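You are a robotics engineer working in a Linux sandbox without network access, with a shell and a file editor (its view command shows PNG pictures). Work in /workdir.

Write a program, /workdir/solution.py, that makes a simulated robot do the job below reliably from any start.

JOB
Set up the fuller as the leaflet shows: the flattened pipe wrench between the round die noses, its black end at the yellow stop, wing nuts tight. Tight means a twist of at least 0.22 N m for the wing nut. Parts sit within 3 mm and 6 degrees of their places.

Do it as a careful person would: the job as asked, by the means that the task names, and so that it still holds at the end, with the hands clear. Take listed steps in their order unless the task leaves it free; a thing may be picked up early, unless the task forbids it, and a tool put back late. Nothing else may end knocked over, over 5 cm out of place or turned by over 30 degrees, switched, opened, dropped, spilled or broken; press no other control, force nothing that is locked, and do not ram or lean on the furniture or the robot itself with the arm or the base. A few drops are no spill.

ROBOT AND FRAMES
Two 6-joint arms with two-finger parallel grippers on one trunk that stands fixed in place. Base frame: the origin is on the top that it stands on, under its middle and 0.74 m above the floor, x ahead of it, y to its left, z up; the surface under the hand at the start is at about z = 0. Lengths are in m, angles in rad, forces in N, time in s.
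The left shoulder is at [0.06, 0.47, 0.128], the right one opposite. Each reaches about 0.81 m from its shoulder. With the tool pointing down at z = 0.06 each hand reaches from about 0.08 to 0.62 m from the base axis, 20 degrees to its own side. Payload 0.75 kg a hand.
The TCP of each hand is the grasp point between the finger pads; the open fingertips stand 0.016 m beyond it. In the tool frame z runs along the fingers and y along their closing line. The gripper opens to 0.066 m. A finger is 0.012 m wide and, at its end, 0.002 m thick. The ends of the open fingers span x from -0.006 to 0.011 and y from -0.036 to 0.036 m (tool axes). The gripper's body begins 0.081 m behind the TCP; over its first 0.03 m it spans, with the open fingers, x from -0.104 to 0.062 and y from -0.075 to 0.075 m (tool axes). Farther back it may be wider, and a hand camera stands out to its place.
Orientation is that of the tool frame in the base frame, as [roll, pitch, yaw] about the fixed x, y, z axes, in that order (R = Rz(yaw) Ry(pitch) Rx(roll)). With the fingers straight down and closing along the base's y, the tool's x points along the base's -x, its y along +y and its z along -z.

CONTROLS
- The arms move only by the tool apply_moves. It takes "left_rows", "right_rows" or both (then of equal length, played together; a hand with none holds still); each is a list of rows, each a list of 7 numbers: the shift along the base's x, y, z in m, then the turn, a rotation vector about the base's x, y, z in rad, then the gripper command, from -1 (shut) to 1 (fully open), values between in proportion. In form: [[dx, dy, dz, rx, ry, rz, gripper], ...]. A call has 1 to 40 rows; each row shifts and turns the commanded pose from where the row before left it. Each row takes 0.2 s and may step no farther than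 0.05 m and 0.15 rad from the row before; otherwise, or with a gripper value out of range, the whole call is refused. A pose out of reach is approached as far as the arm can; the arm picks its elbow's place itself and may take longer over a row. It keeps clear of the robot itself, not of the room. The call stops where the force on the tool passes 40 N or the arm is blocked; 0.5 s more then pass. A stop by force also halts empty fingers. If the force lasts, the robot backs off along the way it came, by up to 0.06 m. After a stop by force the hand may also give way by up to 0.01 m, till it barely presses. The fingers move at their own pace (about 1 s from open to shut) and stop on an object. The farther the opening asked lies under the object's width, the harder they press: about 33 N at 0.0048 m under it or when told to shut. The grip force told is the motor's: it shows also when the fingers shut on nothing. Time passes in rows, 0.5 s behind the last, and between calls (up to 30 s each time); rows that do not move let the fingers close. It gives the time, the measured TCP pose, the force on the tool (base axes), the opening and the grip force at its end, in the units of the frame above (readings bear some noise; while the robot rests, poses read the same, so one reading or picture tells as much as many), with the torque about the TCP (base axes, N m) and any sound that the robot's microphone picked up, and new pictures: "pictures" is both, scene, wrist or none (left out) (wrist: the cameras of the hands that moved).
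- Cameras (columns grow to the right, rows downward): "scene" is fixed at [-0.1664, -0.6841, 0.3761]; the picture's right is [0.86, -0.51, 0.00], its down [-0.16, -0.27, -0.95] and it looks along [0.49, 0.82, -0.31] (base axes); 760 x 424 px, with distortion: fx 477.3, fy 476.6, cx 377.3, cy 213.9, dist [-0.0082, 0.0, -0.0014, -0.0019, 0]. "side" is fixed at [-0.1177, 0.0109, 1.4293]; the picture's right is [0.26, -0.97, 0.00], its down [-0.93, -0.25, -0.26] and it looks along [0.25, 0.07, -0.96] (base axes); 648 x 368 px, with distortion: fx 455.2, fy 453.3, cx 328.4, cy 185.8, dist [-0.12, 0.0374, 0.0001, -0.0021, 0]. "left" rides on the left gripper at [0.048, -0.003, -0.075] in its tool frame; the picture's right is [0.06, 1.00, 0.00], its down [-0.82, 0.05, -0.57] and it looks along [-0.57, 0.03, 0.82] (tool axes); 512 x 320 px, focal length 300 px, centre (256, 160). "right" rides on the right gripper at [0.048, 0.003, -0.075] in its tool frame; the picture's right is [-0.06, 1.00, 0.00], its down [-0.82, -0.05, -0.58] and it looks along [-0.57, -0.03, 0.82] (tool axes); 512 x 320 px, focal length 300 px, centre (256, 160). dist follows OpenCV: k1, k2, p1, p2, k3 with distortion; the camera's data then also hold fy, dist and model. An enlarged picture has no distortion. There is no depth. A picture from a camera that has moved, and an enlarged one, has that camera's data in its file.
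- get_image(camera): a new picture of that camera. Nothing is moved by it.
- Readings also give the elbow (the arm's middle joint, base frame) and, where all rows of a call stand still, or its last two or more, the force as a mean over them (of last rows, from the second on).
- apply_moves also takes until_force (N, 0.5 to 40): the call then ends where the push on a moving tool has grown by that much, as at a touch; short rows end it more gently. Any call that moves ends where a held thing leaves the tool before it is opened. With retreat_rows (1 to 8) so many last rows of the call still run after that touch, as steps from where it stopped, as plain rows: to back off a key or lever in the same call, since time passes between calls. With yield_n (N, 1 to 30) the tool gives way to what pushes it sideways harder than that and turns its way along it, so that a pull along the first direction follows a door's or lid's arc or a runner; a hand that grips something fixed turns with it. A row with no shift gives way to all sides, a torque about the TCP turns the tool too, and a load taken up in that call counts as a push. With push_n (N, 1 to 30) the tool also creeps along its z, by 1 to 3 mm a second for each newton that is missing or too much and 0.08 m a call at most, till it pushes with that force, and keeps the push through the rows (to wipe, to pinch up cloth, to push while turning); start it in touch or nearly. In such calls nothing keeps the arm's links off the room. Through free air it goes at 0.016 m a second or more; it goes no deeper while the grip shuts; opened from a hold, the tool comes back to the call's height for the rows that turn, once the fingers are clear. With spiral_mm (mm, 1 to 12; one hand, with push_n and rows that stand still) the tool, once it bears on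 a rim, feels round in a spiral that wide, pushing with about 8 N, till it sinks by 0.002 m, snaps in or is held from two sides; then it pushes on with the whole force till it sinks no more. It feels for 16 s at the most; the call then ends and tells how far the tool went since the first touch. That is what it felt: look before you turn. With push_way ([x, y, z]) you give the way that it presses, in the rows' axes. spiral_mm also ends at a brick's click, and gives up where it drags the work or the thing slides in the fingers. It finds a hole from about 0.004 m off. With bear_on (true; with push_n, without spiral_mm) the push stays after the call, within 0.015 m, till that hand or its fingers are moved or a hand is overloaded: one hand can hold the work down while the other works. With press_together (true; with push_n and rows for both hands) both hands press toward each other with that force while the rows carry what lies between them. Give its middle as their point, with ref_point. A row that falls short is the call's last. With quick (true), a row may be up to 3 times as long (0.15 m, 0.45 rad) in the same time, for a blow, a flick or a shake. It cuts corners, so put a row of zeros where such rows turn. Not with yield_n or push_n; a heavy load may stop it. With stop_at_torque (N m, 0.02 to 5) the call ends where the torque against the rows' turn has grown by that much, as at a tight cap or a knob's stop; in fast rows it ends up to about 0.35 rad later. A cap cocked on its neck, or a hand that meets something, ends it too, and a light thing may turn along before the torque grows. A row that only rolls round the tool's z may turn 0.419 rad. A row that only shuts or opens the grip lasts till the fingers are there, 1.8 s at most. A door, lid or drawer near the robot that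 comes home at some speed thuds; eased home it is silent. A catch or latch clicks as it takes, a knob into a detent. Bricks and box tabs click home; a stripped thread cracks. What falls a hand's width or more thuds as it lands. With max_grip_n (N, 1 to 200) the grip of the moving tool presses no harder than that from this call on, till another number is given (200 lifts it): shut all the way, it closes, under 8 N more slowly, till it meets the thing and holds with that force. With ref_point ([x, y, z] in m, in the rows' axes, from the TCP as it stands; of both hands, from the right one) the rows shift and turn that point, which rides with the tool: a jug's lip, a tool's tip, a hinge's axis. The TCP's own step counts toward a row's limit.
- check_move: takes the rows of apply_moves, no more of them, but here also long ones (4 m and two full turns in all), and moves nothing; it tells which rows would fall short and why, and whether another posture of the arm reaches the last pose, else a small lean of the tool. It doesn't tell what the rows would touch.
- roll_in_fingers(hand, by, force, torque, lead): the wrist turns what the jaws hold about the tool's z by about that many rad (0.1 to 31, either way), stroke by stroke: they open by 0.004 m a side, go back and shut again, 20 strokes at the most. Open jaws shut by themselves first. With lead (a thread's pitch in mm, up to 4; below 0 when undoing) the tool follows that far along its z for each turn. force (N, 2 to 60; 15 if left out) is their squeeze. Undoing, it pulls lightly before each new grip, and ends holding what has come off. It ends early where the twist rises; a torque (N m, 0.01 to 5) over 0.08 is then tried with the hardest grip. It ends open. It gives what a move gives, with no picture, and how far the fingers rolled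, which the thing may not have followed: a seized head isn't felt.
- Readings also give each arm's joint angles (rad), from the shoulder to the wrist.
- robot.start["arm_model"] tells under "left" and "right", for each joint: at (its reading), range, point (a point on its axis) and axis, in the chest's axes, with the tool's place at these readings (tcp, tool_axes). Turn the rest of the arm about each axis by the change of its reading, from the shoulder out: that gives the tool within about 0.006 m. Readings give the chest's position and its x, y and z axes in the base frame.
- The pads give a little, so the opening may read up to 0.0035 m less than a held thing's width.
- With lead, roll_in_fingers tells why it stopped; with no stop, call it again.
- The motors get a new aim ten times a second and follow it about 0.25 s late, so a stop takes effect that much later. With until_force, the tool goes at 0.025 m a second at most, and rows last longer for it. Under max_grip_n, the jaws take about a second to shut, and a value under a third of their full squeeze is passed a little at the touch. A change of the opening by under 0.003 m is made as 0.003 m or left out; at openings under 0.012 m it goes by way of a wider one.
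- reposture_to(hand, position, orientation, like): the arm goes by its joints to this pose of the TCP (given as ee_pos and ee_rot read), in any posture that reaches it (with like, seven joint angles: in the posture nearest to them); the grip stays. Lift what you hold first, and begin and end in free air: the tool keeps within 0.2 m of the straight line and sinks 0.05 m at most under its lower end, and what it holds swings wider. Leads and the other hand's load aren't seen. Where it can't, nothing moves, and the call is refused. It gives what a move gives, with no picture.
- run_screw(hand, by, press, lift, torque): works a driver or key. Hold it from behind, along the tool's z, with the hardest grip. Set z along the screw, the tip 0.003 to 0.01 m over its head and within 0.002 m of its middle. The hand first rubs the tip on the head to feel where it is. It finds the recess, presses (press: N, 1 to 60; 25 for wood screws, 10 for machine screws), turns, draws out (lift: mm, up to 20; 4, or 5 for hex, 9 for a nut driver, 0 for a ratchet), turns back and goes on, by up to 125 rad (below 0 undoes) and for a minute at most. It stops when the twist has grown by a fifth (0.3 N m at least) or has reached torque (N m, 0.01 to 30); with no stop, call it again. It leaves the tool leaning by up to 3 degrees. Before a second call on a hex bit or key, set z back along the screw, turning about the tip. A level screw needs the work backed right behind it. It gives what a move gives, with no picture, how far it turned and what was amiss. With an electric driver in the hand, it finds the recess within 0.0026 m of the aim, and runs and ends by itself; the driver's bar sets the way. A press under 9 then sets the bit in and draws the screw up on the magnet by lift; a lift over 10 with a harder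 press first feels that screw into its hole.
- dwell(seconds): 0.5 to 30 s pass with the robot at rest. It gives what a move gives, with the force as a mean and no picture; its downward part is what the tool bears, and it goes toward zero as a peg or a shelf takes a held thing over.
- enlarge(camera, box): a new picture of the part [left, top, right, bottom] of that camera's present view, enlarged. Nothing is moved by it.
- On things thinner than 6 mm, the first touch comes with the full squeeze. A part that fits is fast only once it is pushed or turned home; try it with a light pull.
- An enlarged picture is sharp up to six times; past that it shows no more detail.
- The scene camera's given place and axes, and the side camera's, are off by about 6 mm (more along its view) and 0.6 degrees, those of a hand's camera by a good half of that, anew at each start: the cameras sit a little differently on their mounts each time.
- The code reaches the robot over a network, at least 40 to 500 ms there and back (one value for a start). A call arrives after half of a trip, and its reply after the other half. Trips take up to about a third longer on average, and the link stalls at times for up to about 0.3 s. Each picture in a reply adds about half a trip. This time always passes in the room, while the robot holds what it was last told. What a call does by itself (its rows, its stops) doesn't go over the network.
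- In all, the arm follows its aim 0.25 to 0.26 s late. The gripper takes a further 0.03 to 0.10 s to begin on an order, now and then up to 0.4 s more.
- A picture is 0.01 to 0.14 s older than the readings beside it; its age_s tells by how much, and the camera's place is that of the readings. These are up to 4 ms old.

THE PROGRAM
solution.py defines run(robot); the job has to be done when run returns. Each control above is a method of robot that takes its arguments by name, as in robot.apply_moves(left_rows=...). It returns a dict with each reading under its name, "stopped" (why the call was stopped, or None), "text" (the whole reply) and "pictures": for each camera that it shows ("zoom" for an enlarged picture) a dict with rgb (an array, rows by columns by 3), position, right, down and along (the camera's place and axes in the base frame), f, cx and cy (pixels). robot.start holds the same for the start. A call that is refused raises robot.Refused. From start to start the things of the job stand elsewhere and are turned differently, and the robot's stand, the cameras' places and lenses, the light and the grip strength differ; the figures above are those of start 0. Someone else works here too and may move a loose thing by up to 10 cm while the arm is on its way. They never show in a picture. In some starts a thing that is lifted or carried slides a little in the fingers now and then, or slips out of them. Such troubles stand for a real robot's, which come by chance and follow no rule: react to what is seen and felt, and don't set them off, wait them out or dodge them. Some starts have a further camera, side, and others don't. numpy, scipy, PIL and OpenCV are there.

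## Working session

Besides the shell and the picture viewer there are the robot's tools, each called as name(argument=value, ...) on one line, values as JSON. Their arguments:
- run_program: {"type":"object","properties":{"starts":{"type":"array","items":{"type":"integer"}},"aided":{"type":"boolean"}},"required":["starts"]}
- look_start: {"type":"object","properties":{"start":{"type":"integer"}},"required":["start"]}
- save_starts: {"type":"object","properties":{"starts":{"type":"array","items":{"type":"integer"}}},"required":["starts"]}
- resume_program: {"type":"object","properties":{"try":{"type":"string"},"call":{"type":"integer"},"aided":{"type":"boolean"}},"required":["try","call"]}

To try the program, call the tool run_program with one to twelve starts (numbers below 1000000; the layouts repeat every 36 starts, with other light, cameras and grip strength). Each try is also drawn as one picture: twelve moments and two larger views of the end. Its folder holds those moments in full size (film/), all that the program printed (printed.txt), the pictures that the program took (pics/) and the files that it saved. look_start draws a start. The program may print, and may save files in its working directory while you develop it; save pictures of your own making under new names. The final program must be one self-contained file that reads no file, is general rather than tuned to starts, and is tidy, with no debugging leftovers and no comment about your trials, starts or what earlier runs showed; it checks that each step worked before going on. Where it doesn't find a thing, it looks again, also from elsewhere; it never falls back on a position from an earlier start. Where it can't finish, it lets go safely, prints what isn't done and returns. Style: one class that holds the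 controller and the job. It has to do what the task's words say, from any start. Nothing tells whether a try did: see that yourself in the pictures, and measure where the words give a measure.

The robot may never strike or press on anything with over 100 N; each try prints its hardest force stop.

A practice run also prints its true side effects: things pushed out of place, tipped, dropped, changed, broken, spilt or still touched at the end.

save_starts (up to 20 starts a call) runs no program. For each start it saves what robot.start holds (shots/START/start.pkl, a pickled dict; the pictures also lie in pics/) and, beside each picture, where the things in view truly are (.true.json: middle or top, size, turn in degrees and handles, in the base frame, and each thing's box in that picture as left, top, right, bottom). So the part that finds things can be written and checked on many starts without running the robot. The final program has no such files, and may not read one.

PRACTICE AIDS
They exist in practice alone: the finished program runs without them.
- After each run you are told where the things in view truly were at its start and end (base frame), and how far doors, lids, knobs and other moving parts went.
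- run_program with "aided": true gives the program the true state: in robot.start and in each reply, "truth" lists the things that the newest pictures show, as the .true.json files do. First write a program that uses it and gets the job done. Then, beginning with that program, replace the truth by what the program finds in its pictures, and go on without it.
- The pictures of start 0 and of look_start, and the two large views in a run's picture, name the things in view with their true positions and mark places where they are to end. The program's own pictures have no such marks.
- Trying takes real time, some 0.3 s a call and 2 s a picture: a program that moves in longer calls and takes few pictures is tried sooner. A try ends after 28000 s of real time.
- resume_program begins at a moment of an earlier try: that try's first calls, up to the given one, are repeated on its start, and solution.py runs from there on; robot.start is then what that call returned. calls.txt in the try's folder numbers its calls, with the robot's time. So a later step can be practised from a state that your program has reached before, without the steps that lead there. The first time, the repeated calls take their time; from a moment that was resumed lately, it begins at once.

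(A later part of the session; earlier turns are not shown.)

View /tmp/side0.png

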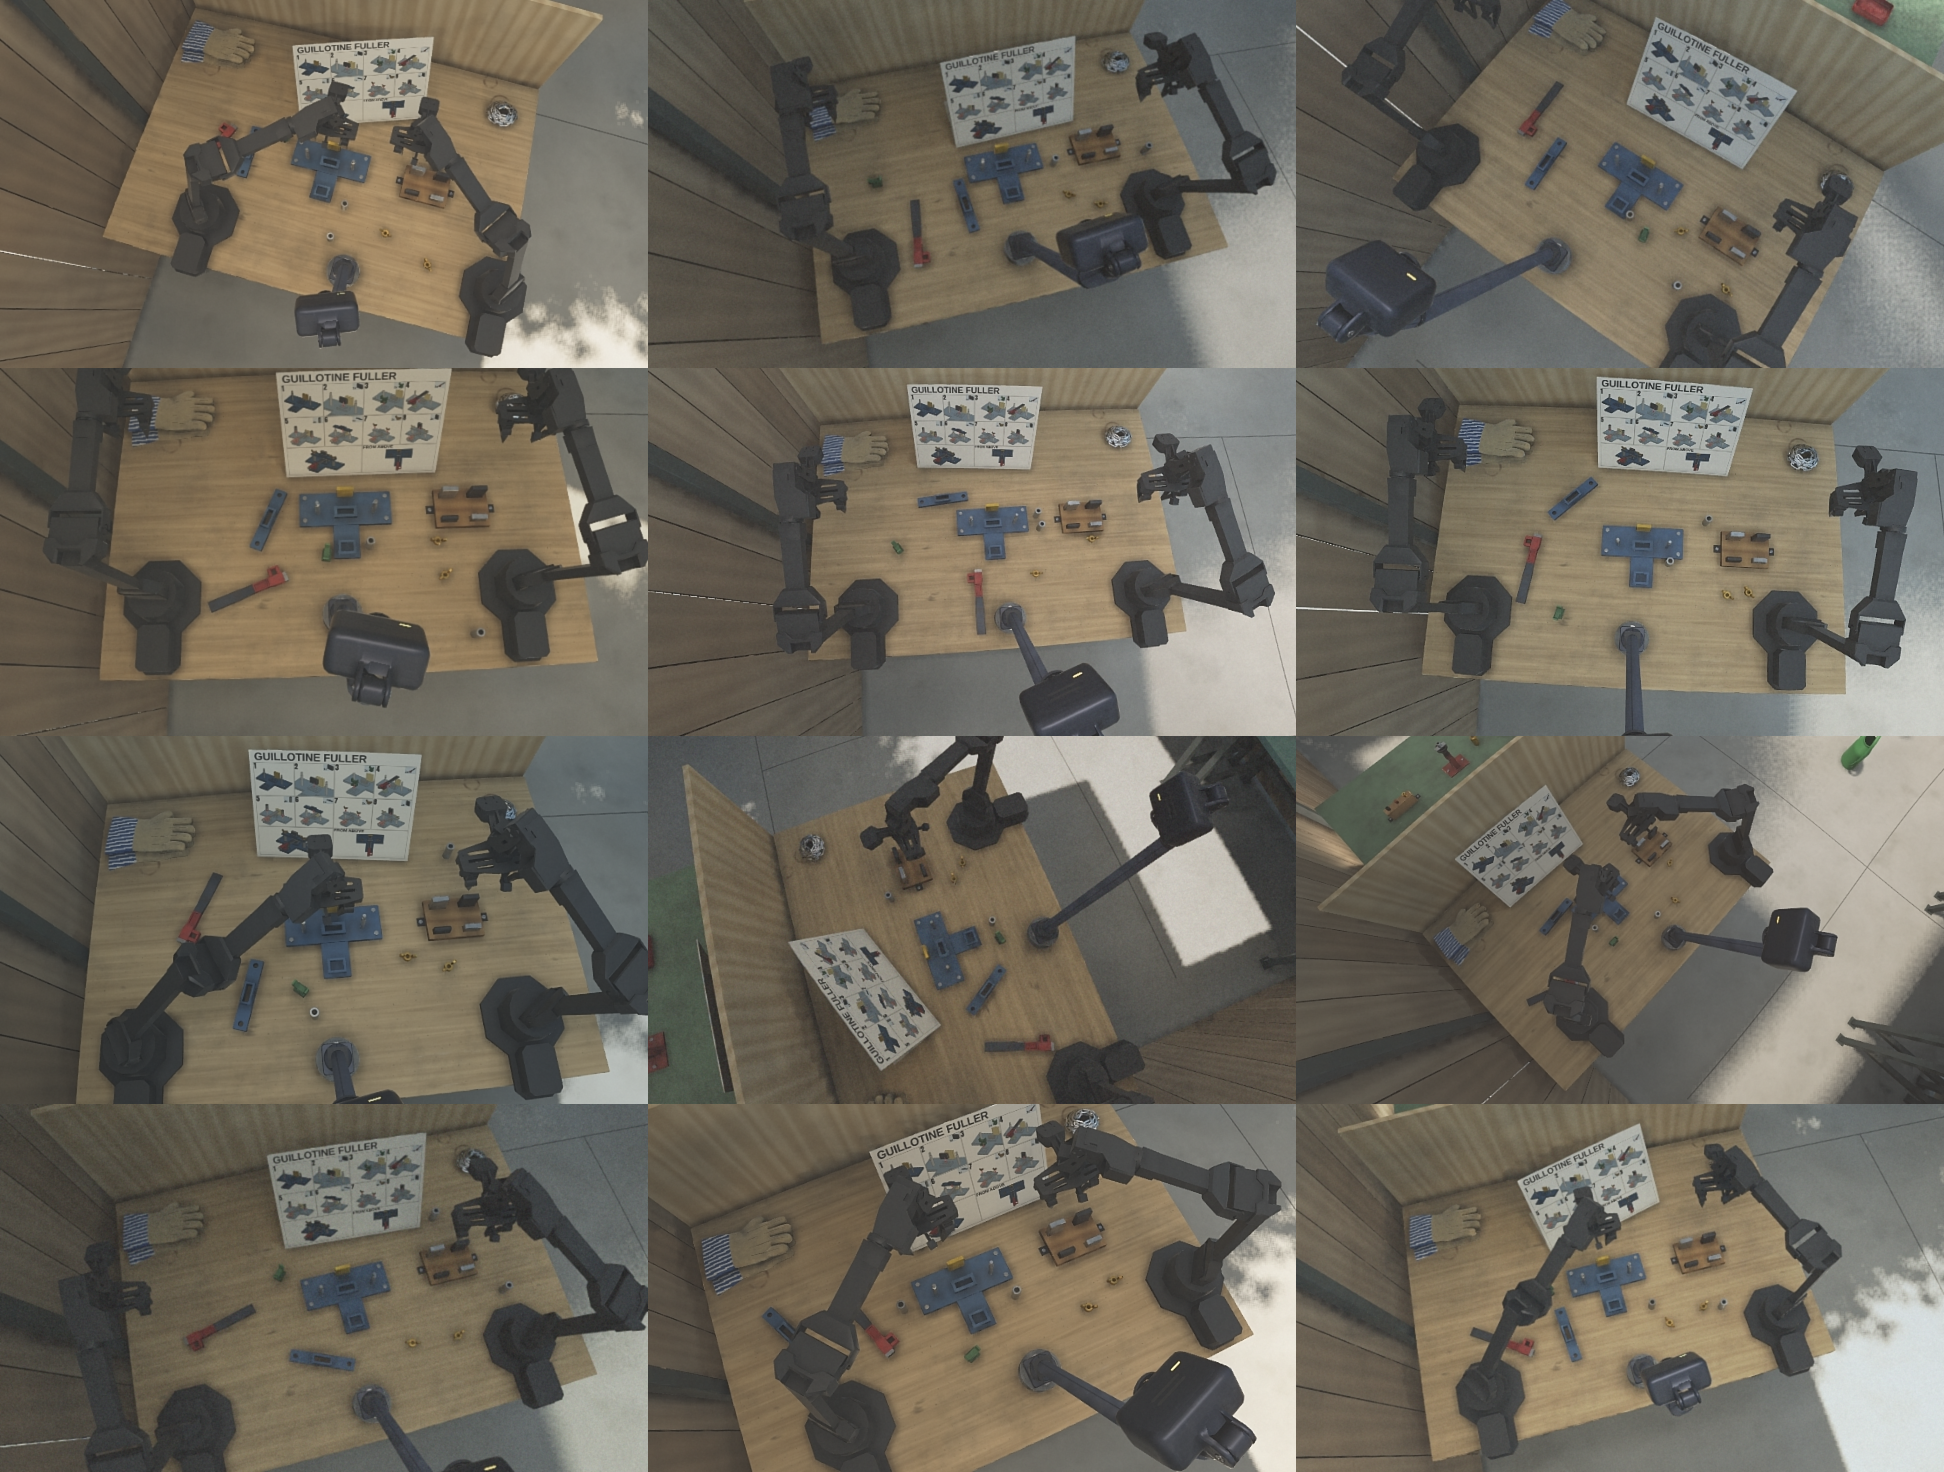

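View /tmp/scene0.png

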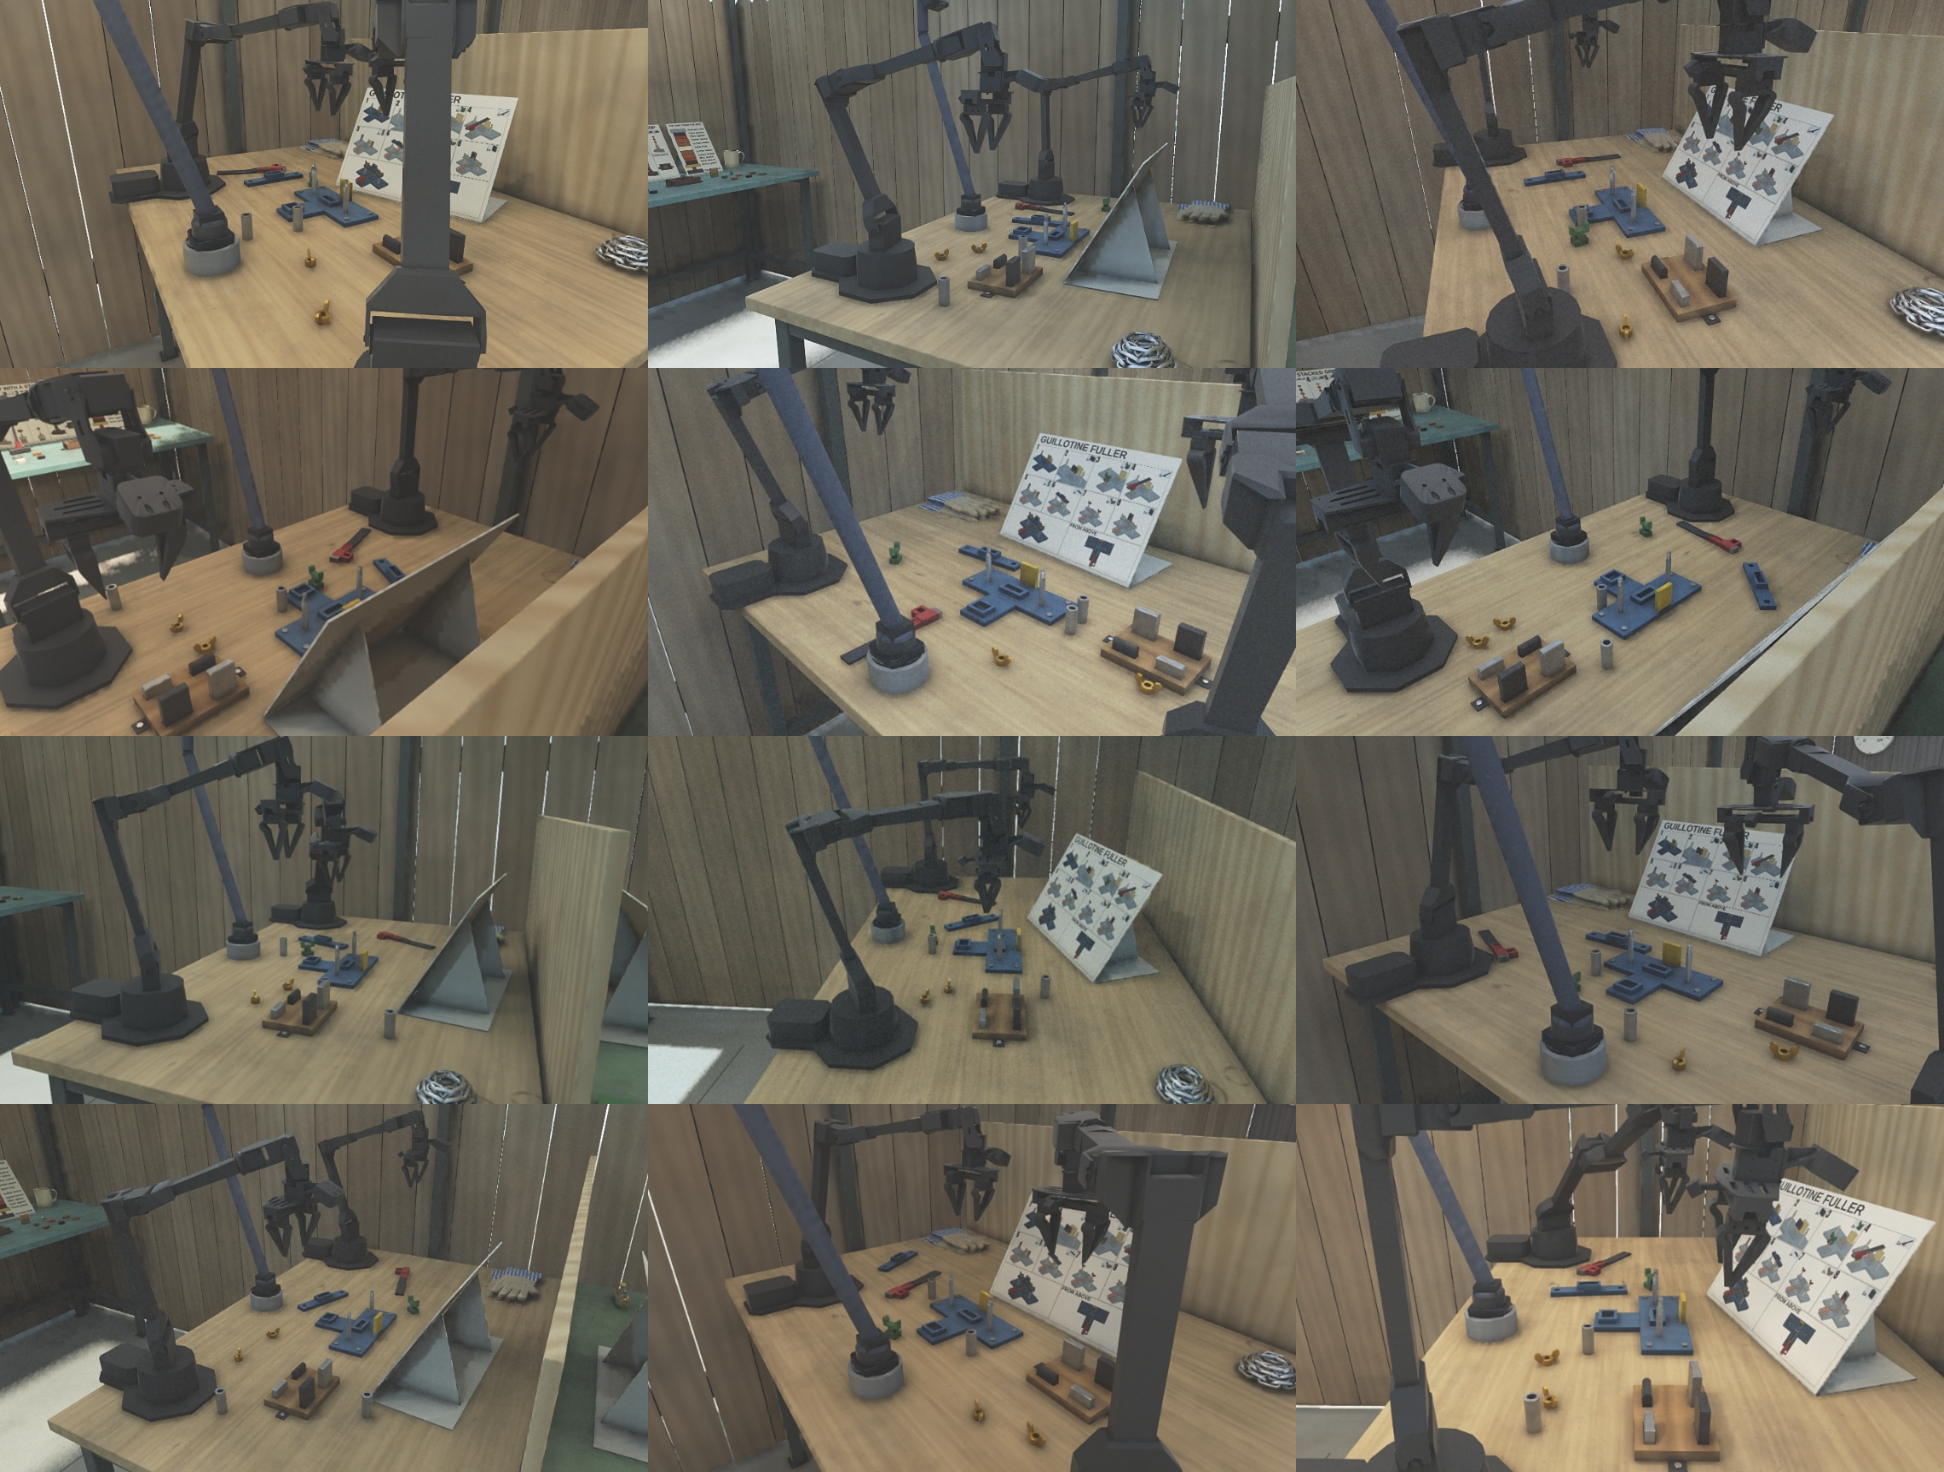

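```bash
cd /workdir; cat > solution.py <<'E'
import numpy as np, cv2
def run(robot):
    def z(cam, box, name):
        r = robot.enlarge(camera=cam, box=box)
        p = r['pictures']['zoom']
        print(name, p['rgb'].shape, p['f'], p['cx'], p['cy'], r.get('t'), {k:v for k,v in p.items() if k!='rgb'})
        cv2.imwrite(name+'.png', p['rgb'][:,:,::-1])
        return r
    r=z('side',[270,0,460,115],'leaf_all')
    print(r['text'])
    z('side',[275,10,370,80],'leaf_a')
    z('side',[360,10,455,80],'leaf_b')
    z('side',[275,50,370,112],'leaf_c')
    z('side',[360,50,455,112],'leaf_d')
    z('side',[290,110,400,200],'base')
    z('side',[420,105,510,175],'rack')
    z('side',[200,185,300,255],'wrench')
    z('side',[235,115,305,190],'guide')
    z('scene',[270,200,450,330],'sc_base')
    z('scene',[140,310,300,424],'sc_rack')
    z('scene',[330,220,400,270],'sc_rest')
    z('scene',[180,280,280,340],'sc_nut')
    z('scene',[370,160,450,240],'sc_wr')
E
```

```text
(no output)
```

run_program(starts=[3], aided=true)

```text
start 3: the program ran to its end; ended at 5 s after 14 calls; force stops 0; side effects: none; picture: runs/003_start3/film.png
truly, at the start (base frame, m): short round-nosed die middle [0.25, -0.3, 0.021], turned -90.0 degrees; stock rest middle [0.163, 0.035, 0.023], turned -9.0 degrees; flattened pipe wrench middle [0.081, 0.245, 0.008], turned 21.0 degrees; die guide middle [0.269, 0.189, 0.013], turned -23.0 degrees; long round-nosed die middle [0.32, -0.38, 0.036], turned -90.0 degrees; spacer sleeve middle [-0.06, -0.34, 0.027], turned -139.0 degrees; spacer sleeve middle [0.186, -0.08, 0.027], turned 62.0 degrees; wing nut middle [0.098, -0.276, 0.012], turned -54.0 degrees; wing nut middle [0.193, -0.265, 0.012], turned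 -94.0 degrees; long flat die middle [0.32, -0.3, 0.036], turned -90.0 degrees; short flat die middle [0.25, -0.38, 0.021], turned -90.0 degrees; work gloves middle [0.611, 0.467, 0.013], turned -90.0 degrees; chain middle [0.61, -0.545, 0.025], turned -90.0 degrees; leaflet middle [0.492, -0.07, 0.133], turned -90.0 degrees
truly, at the end (base frame, m): short round-nosed die middle [0.25, -0.3, 0.021], turned -90.0 degrees; stock rest middle [0.163, 0.035, 0.023], turned -9.0 degrees; flattened pipe wrench middle [0.081, 0.245, 0.008], turned 21.0 degrees; die guide middle [0.269, 0.189, 0.013], turned -23.0 degrees; long round-nosed die middle [0.32, -0.38, 0.036], turned -90.0 degrees; spacer sleeve middle [-0.06, -0.34, 0.027], turned -139.0 degrees; spacer sleeve middle [0.186, -0.08, 0.027], turned 62.0 degrees; wing nut middle [0.098, -0.276, 0.012], turned -54.0 degrees; wing nut middle [0.193, -0.265, 0.012], turned -94.0 degrees; long flat die middle [0.32, -0.3, 0.036], turned -90.0 degrees; short flat die middle [0.25, -0.38, 0.021], turned -90.0 degrees; work gloves middle [0.611, 0.467, 0.013], turned -90.0 degrees; chain middle [0.61, -0.545, 0.025], turned -90.0 degrees; leaflet middle [0.492, -0.07, 0.133], turned -90.0 degrees
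 313.5 None {'position': array([-0.1448,  0.0369,  1.1361]), 'right': array([-0.0278, -0.9996,  0.    ]), 'down': array([-0.9652,  0.0268, -0.2603]), 'along': array([ 0.2602, -0.0072, -0.9655]), 'f': 1800.4, 'cx': 255.1, 'cy': 313.5, 'age_s': 0.024}
rack (372, 648, 3) 2263.7 -392.8 428.0 None {'position': array([-0.1448,  0.0369,  1.1361]), 'right': array([-0.0278, -0.9996,  0.    ]), 'down': array([-0.9652,  0.0268, -0.2603]), 'along': array([ 0.2602, -0.0072, -0.9655]), 'f': 2263.7, 'cx': -392.8, 'cy': 428.0, 'age_s': 0.048}
wrench (372, 648, 3) 2305.7 738.1 4.1 None {'position': array([-0.1448,  0.0369,  1.1361]), 'right': array([-0.0278, -0.9996,  0.    ]), 'down': array([-0.9652,  0.0268, -0.2603]), 'along': array([ 0.2602, -0.0072, -0.9655]), 'f': 2305.7, 'cx': 738.1, 'cy': 4.1, 'age_s': 0.029}
guide (372, 648, 3) 2161.4 612.1 351.3 None {'position': array([-0.1448,  0.0369,  1.1361]), 'right': array([-0.0278, -0.9996,  0.    ]), 'down': array([-0.9652,  0.0268, -0.2603]), 'along': array([ 0.2602, -0.0072, -0.9655]), 'f': 2161.4, 'cx': 612.1, 'cy': 351.3, 'age_s': 0.042}
sc_base (422, 760, 3) 1684.9 435.4 44.9 None {'position': array([ 0.8275, -0.5306,  0.5406]), 'right': array([0.6541, 0.7564, 0.    ]), 'down': array([ 0.3569, -0.3087, -0.8817]), 'along': array([-0.6669,  0.5767, -0.4719]), 'f': 1684.9, 'cx': 435.4, 'cy': 44.9, 'age_s': 0.046}
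sc_rack (422, 760, 3) 1913.3 957.1 -353.4 None {'position': array([ 0.8275, -0.5306,  0.5406]), 'right': array([0.6541, 0.7564, 0.    ]), 'down': array([ 0.3569, -0.3087, -0.8817]), 'along': array([-0.6669,  0.5767, -0.4719]), 'f': 1913.3, 'cx': 957.1, 'cy': -353.4, 'age_s': 0.047}
sc_rest (422, 760, 3) 4390.5 483.2 -51.6 None {'position': array([ 0.8275, -0.5306,  0.5406]), 'right': array([0.6541, 0.7564, 0.    ]), 'down': array([ 0.3569, -0.3087, -0.8817]), 'along': array([-0.6669,  0.5767, -0.4719]), 'f': 4390.5, 'cx': 483.2, 'cy': -51.6, 'age_s': 0.028}
sc_nut (422, 760, 3) 3642.9 1408.3 -462.6 None {'position': array([ 0.8275, -0.5306,  0.5406]), 'right': array([0.6541, 0.7564, 0.    ]), 'down': array([ 0.3569, -0.3087, -0.8817]), 'along': array([-0.6669,  0.5767, -0.4719]), 'f': 3642.9, 'cx': 1408.3, 'cy': -462.6, 'age_s': 0.018}
sc_wr (422, 760, 3) 2742.4 207.7 283.8 None {'position': array([ 0.8275, -0.5306,  0.5406]), 'right': array([0.6541, 0.7564, 0.    ]), 'down': array([ 0.3569, -0.3087, -0.8817]), 'along': array([-0.6669,  0.5767, -0.4719]), 'f': 2742.4, 'cx': 207.7, 'cy': 283.8, 'age_s': 0.042}
```

```bash
cd /workdir; ls -R runs/003_start3 | head -60; cd runs/003_start3; head -30 printed.txt; cat calls.txt; python3 - <<'E'
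import cv2,numpy as np
g=lambda n:cv2.imread(n+'.png')
cv2.imwrite('/tmp/a.png',cv2.resize(np.vstack([np.hstack([g('leaf_a'),g('leaf_b')]),np.hstack([g('leaf_c'),g('leaf_d')])]),None,fx=1.5,fy=1.5,interpolation=cv2.INTER_CUBIC))
cv2.imwrite('/tmp/b.png',cv2.resize(np.vstack([np.hstack([g('base'),g('rack')]),np.hstack([g('wrench'),g('guide')])]),None,fx=1.5,fy=1.5,interpolation=cv2.INTER_CUBIC))
cv2.imwrite('/tmp/c.png',np.vstack([np.hstack([g('sc_base'),g('sc_rack')]),np.hstack([g('sc_rest'),g('sc_nut')])]))
E
```

```text
runs/003_start3:
base.png
calls.txt
film
film.png
guide.png
leaf_a.png
leaf_all.png
leaf_b.png
leaf_c.png
leaf_d.png
pics
printed.txt
rack.png
sc_base.png
sc_nut.png
sc_rack.png
sc_rest.png
sc_wr.png
solution.py
wrench.png

runs/003_start3/film:
00_0s.png
01_0s.png
02_0s.png
03_5s.png
04_5s.png
05_5s.png
06_5s.png
07_5s.png
08_5s.png
09_5s.png
10_5s.png
11_5s.png

runs/003_start3/pics:
000_left.json
000_left.png
000_right.json
000_right.png
000_scene.json
000_scene.png
000_side.json
000_side.png
001_zoom.json
001_zoom.png
002_zoom.json
002_zoom.png
003_zoom.json
003_zoom.png
004_zoom.json
004_zoom.png
005_zoom.json
005_zoom.png
006_zoom.json
006_zoom.png
007_zoom.json
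007_zoom.png
008_zoom.json
leaf_all (372, 648, 3) 1348.7 206.3 590.8 None {'position': array([-0.1448,  0.0369,  1.1361]), 'right': array([-0.0278, -0.9996,  0.    ]), 'down': array([-0.9652,  0.0268, -0.2603]), 'along': array([ 0.2602, -0.0072, -0.9655]), 'f': 1348.7, 'cx': 206.3, 'cy': 590.8, 'age_s': 0.022}
3.06 times; it has an f, cx and cy of its own
leaf_a (372, 648, 3) 2236.6 353.6 915.4 None {'position': array([-0.1448,  0.0369,  1.1361]), 'right': array([-0.0278, -0.9996,  0.    ]), 'down': array([-0.9652,  0.0268, -0.2603]), 'along': array([ 0.2602, -0.0072, -0.9655]), 'f': 2236.6, 'cx': 353.6, 'cy': 915.4, 'age_s': 0.035}
leaf_b (372, 648, 3) 2189.3 -80.3 904.5 None {'position': array([-0.1448,  0.0369,  1.1361]), 'right': array([-0.0278, -0.9996,  0.    ]), 'down': array([-0.9652,  0.0268, -0.2603]), 'along': array([ 0.2602, -0.0072, -0.9655]), 'f': 2189.3, 'cx': -80.3, 'cy': 904.5, 'age_s': 0.026}
leaf_c (372, 648, 3) 2565.7 357.9 805.1 None {'position': array([-0.1448,  0.0369,  1.1361]), 'right': array([-0.0278, -0.9996,  0.    ]), 'down': array([-0.9652,  0.0268, -0.2603]), 'along': array([ 0.2602, -0.0072, -0.9655]), 'f': 2565.7, 'cx': 357.9, 'cy': 805.1, 'age_s': 0.04}
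leaf_d (372, 648, 3) 2517.3 -137.6 797.4 None {'position': array([-0.1448,  0.0369,  1.1361]), 'right': array([-0.0278, -0.9996,  0.    ]), 'down': array([-0.9652,  0.0268, -0.2603]), 'along': array([ 0.2602, -0.0072, -0.9655]), 'f': 2517.3, 'cx': -137.6, 'cy': 797.4, 'age_s': 0.044}
base (372, 648, 3) 1800.4 255.1 313.5 None {'position': array([-0.1448,  0.0369,  1.1361]), 'right': array([-0.0278, -0.9996,  0.    ]), 'down': array([-0.9652,  0.0268, -0.2603]), 'along': array([ 0.2602, -0.0072, -0.9655]), 'f': 1800.4, 'cx': 255.1, 'cy': 313.5, 'age_s': 0.024}
rack (372, 648, 3) 2263.7 -392.8 428.0 None {'position': array([-0.1448,  0.0369,  1.1361]), 'right': array([-0.0278, -0.9996,  0.    ]), 'down': array([-0.9652,  0.0268, -0.2603]), 'along': array([ 0.2602, -0.0072, -0.9655]), 'f': 2263.7, 'cx': -392.8, 'cy': 428.0, 'age_s': 0.048}
wrench (372, 648, 3) 2305.7 738.1 4.1 None {'position': array([-0.1448,  0.0369,  1.1361]), 'right': array([-0.0278, -0.9996,  0.    ]), 'down': array([-0.9652,  0.0268, -0.2603]), 'along': array([ 0.2602, -0.0072, -0.9655]), 'f': 2305.7, 'cx': 738.1, 'cy': 4.1, 'age_s': 0.029}
guide (372, 648, 3) 2161.4 612.1 351.3 None {'position': array([-0.1448,  0.0369,  1.1361]), 'right': array([-0.0278, -0.9996,  0.    ]), 'down': array([-0.9652,  0.0268, -0.2603]), 'along': array([ 0.2602, -0.0072, -0.9655]), 'f': 2161.4, 'cx': 612.1, 'cy': 351.3, 'age_s': 0.042}
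sc_base (422, 760, 3) 1684.9 435.4 44.9 None {'position': array([ 0.8275, -0.5306,  0.5406]), 'right': array([0.6541, 0.7564, 0.    ]), 'down': array([ 0.3569, -0.3087, -0.8817]), 'along': array([-0.6669,  0.5767, -0.4719]), 'f': 1684.9, 'cx': 435.4, 'cy': 44.9, 'age_s': 0.046}
sc_rack (422, 760, 3) 1913.3 957.1 -353.4 None {'position': array([ 0.8275, -0.5306,  0.5406]), 'right': array([0.6541, 0.7564, 0.    ]), 'down': array([ 0.3569, -0.3087, -0.8817]), 'along': array([-0.6669,  0.5767, -0.4719]), 'f': 1913.3, 'cx': 957.1, 'cy': -353.4, 'age_s': 0.047}
sc_rest (422, 760, 3) 4390.5 483.2 -51.6 None {'position': array([ 0.8275, -0.5306,  0.5406]), 'right': array([0.6541, 0.7564, 0.    ]), 'down': array([ 0.3569, -0.3087, -0.8817]), 'along': array([-0.6669,  0.5767, -0.4719]), 'f': 4390.5, 'cx': 483.2, 'cy': -51.6, 'age_s': 0.028}
sc_nut (422, 760, 3) 3642.9 1408.3 -462.6 None {'position': array([ 0.8275, -0.5306,  0.5406]), 'right': array([0.6541, 0.7564, 0.    ]), 'down': array([ 0.3569, -0.3087, -0.8817]), 'along': array([-0.6669,  0.5767, -0.4719]), 'f': 3642.9, 'cx': 1408.3, 'cy': -462.6, 'age_s': 0.018}
sc_wr (422, 760, 3) 2742.4 207.7 283.8 None {'position': array([ 0.8275, -0.5306,  0.5406]), 'right': array([0.6541, 0.7564, 0.    ]), 'down': array([ 0.3569, -0.3087, -0.8817]), 'along': array([-0.6669,  0.5767, -0.4719]), 'f': 2742.4, 'cx': 207.7, 'cy': 283.8, 'age_s': 0.042}
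1 0.1 s enlarge
2 0.5 s enlarge
3 0.9 s enlarge
4 1.3 s enlarge
5 1.7 s enlarge
6 2.0 s enlarge
7 2.4 s enlarge
8 2.8 s enlarge
9 3.2 s enlarge
10 3.6 s enlarge
11 4.0 s enlarge
12 4.4 s enlarge
13 4.8 s enlarge
14 5.1 s enlarge
```

View /tmp/a.png

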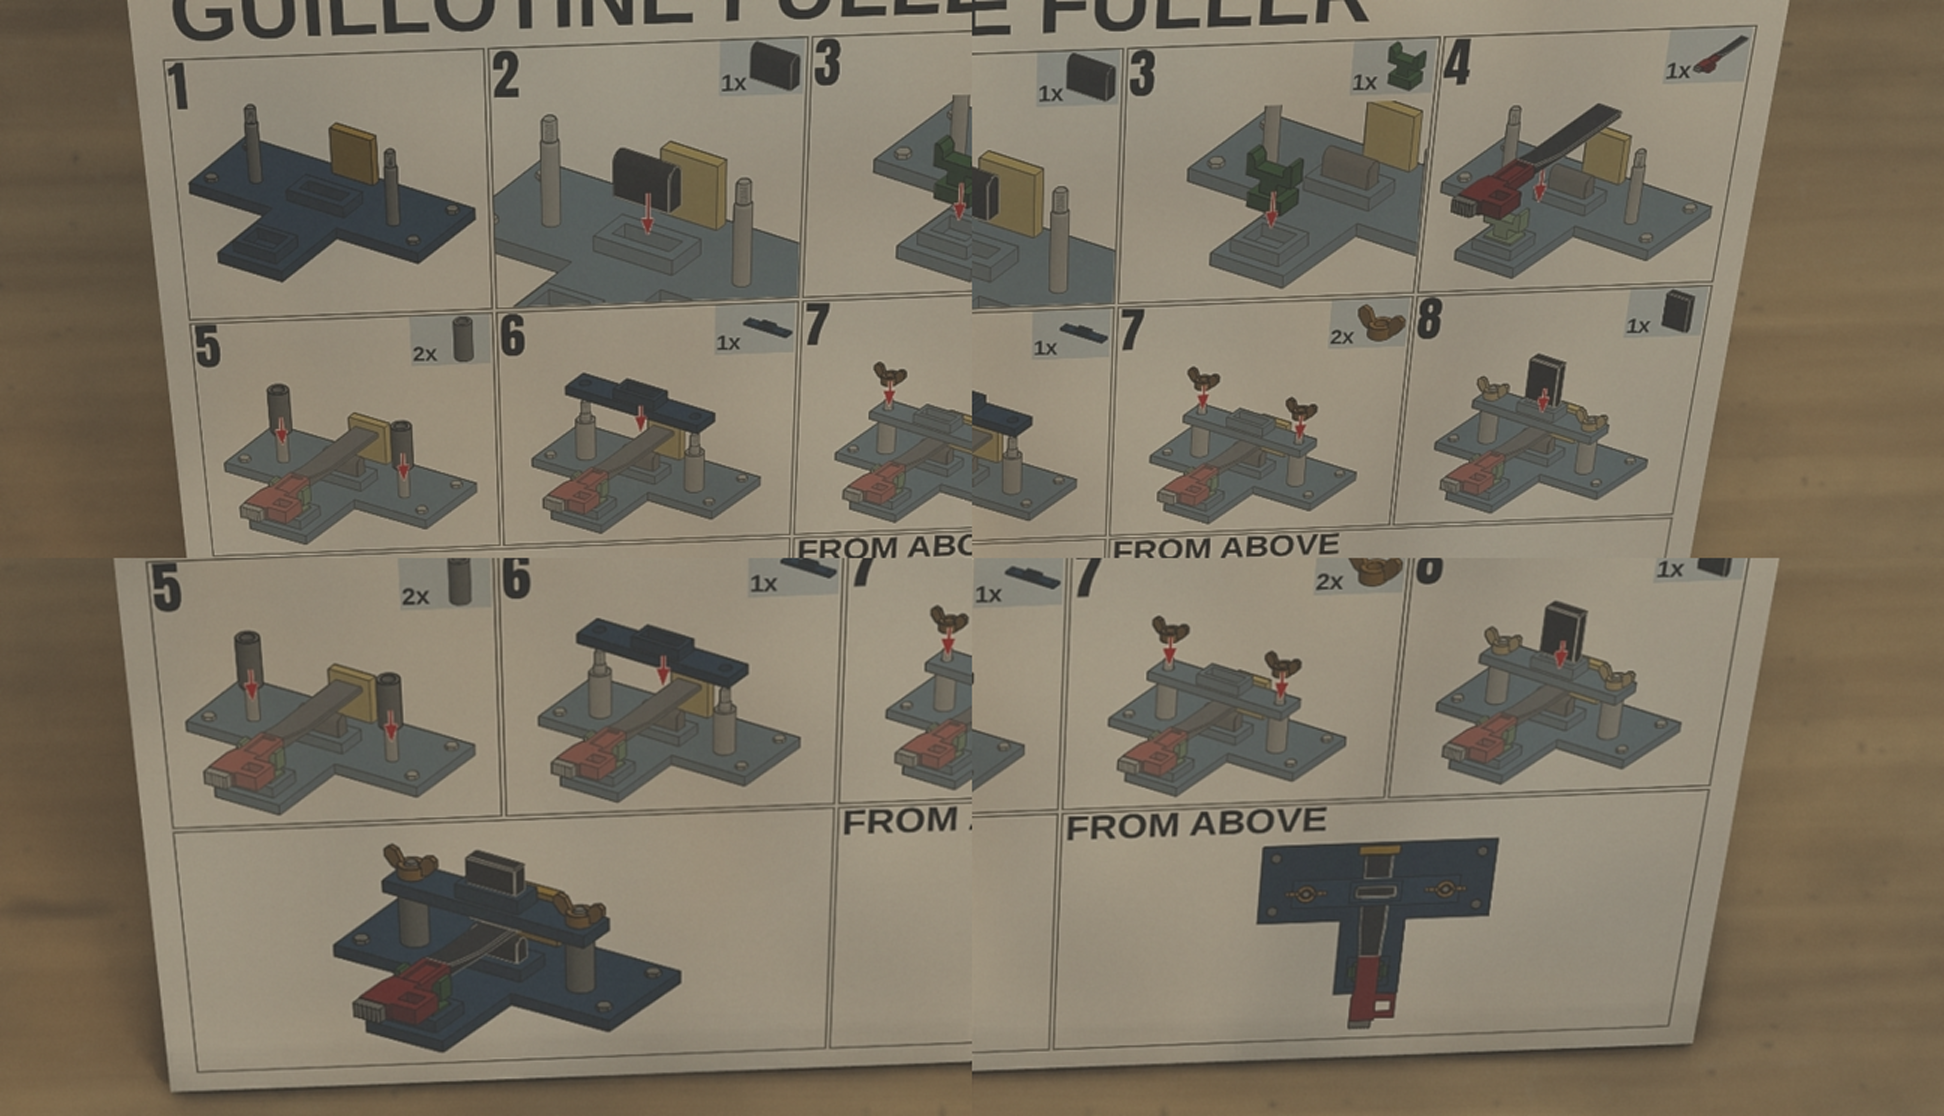

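View /tmp/b.png

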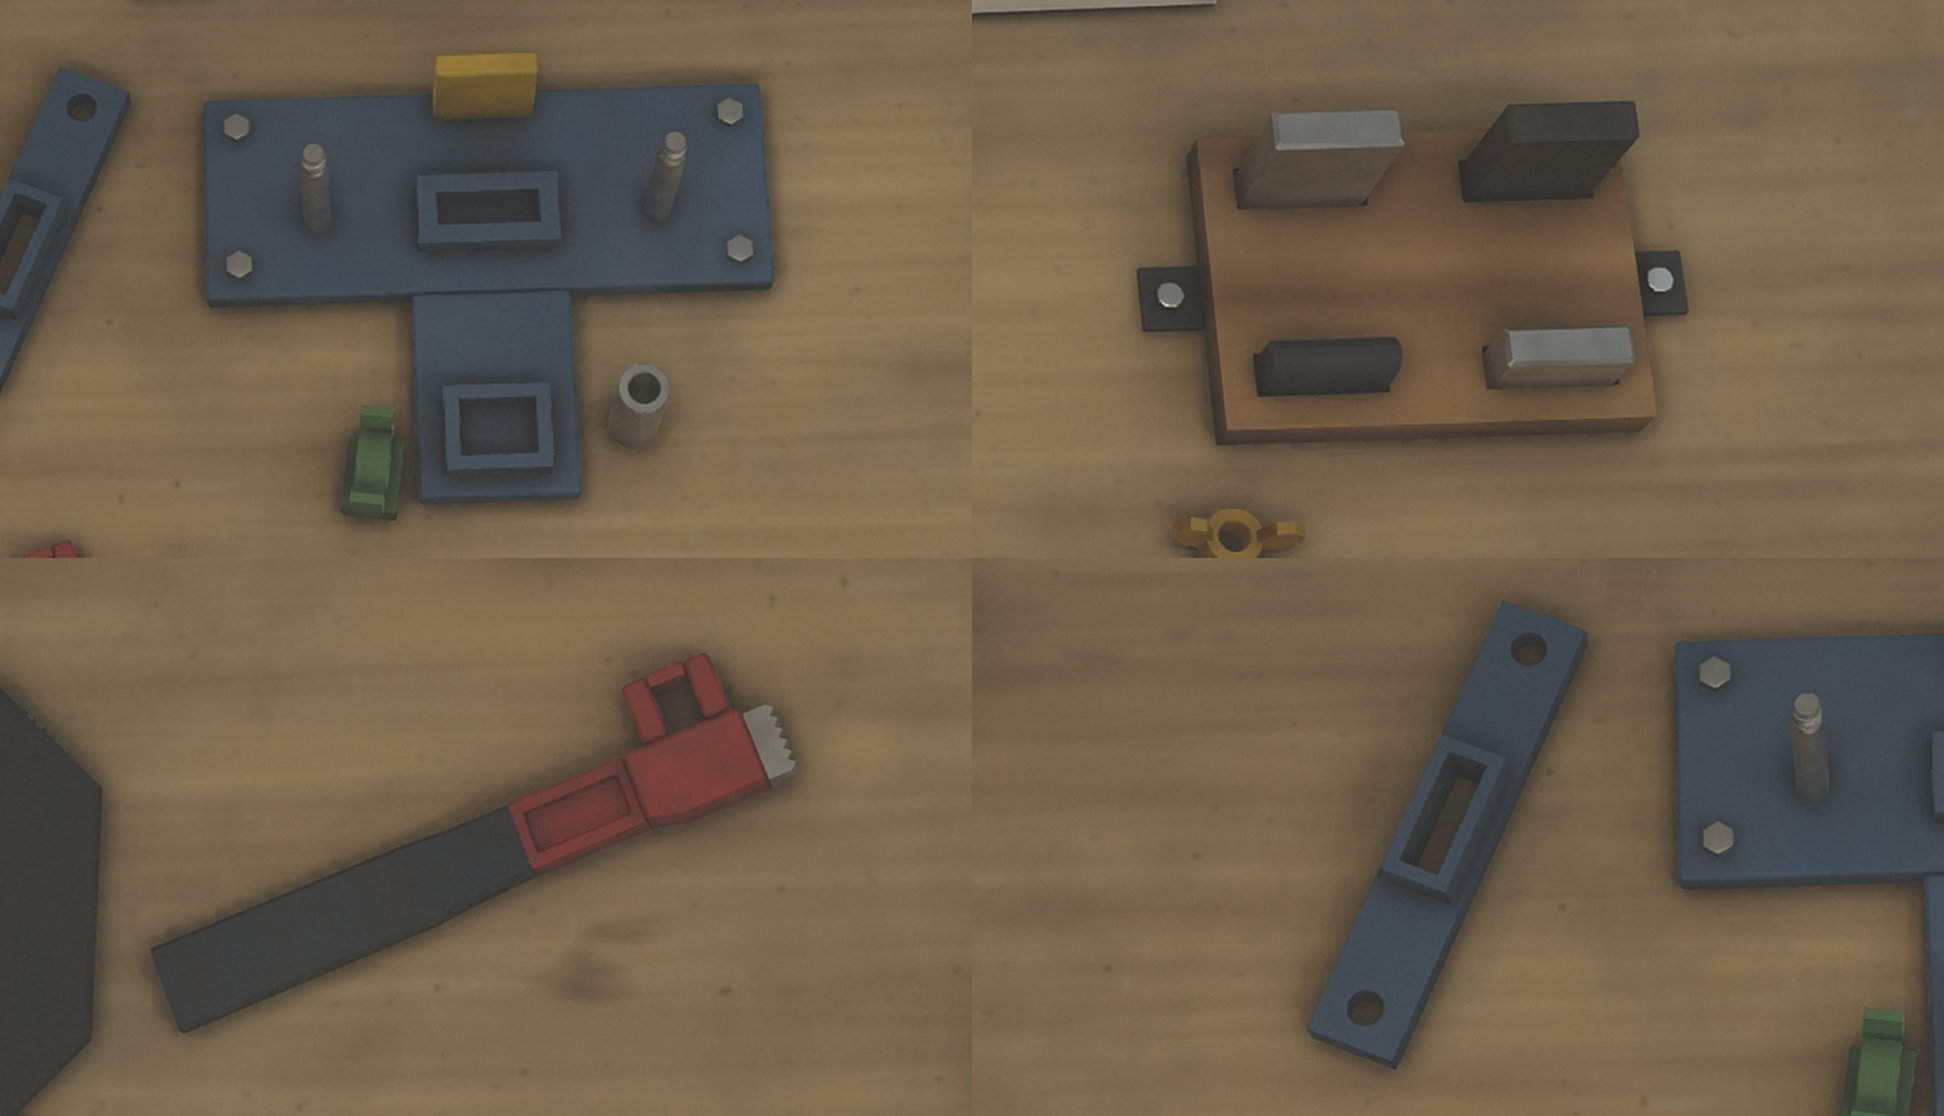

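View /tmp/c.png

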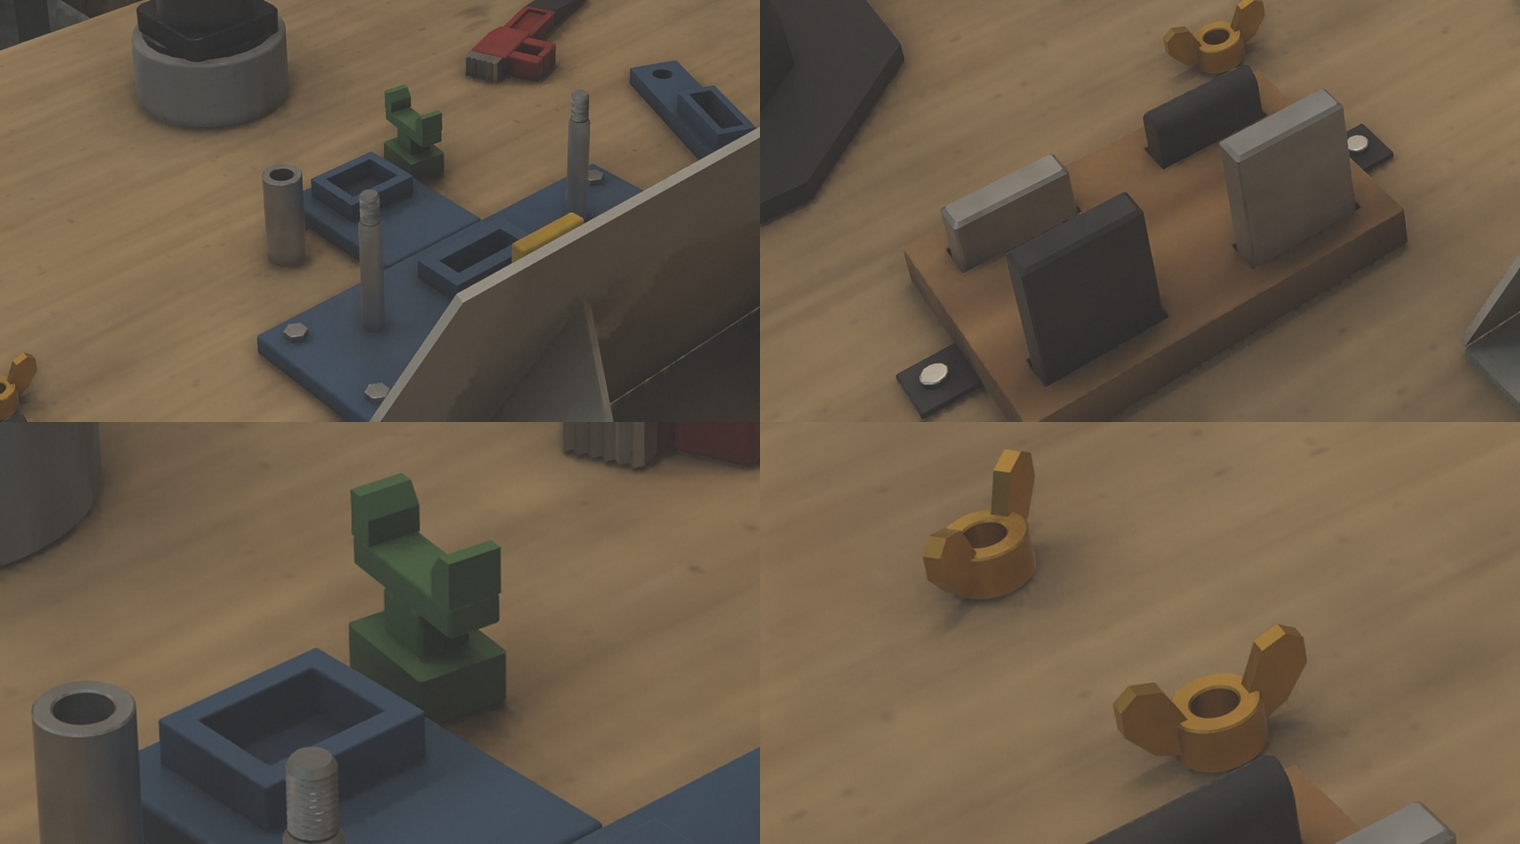

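View /workdir/runs/003_start3/film.png

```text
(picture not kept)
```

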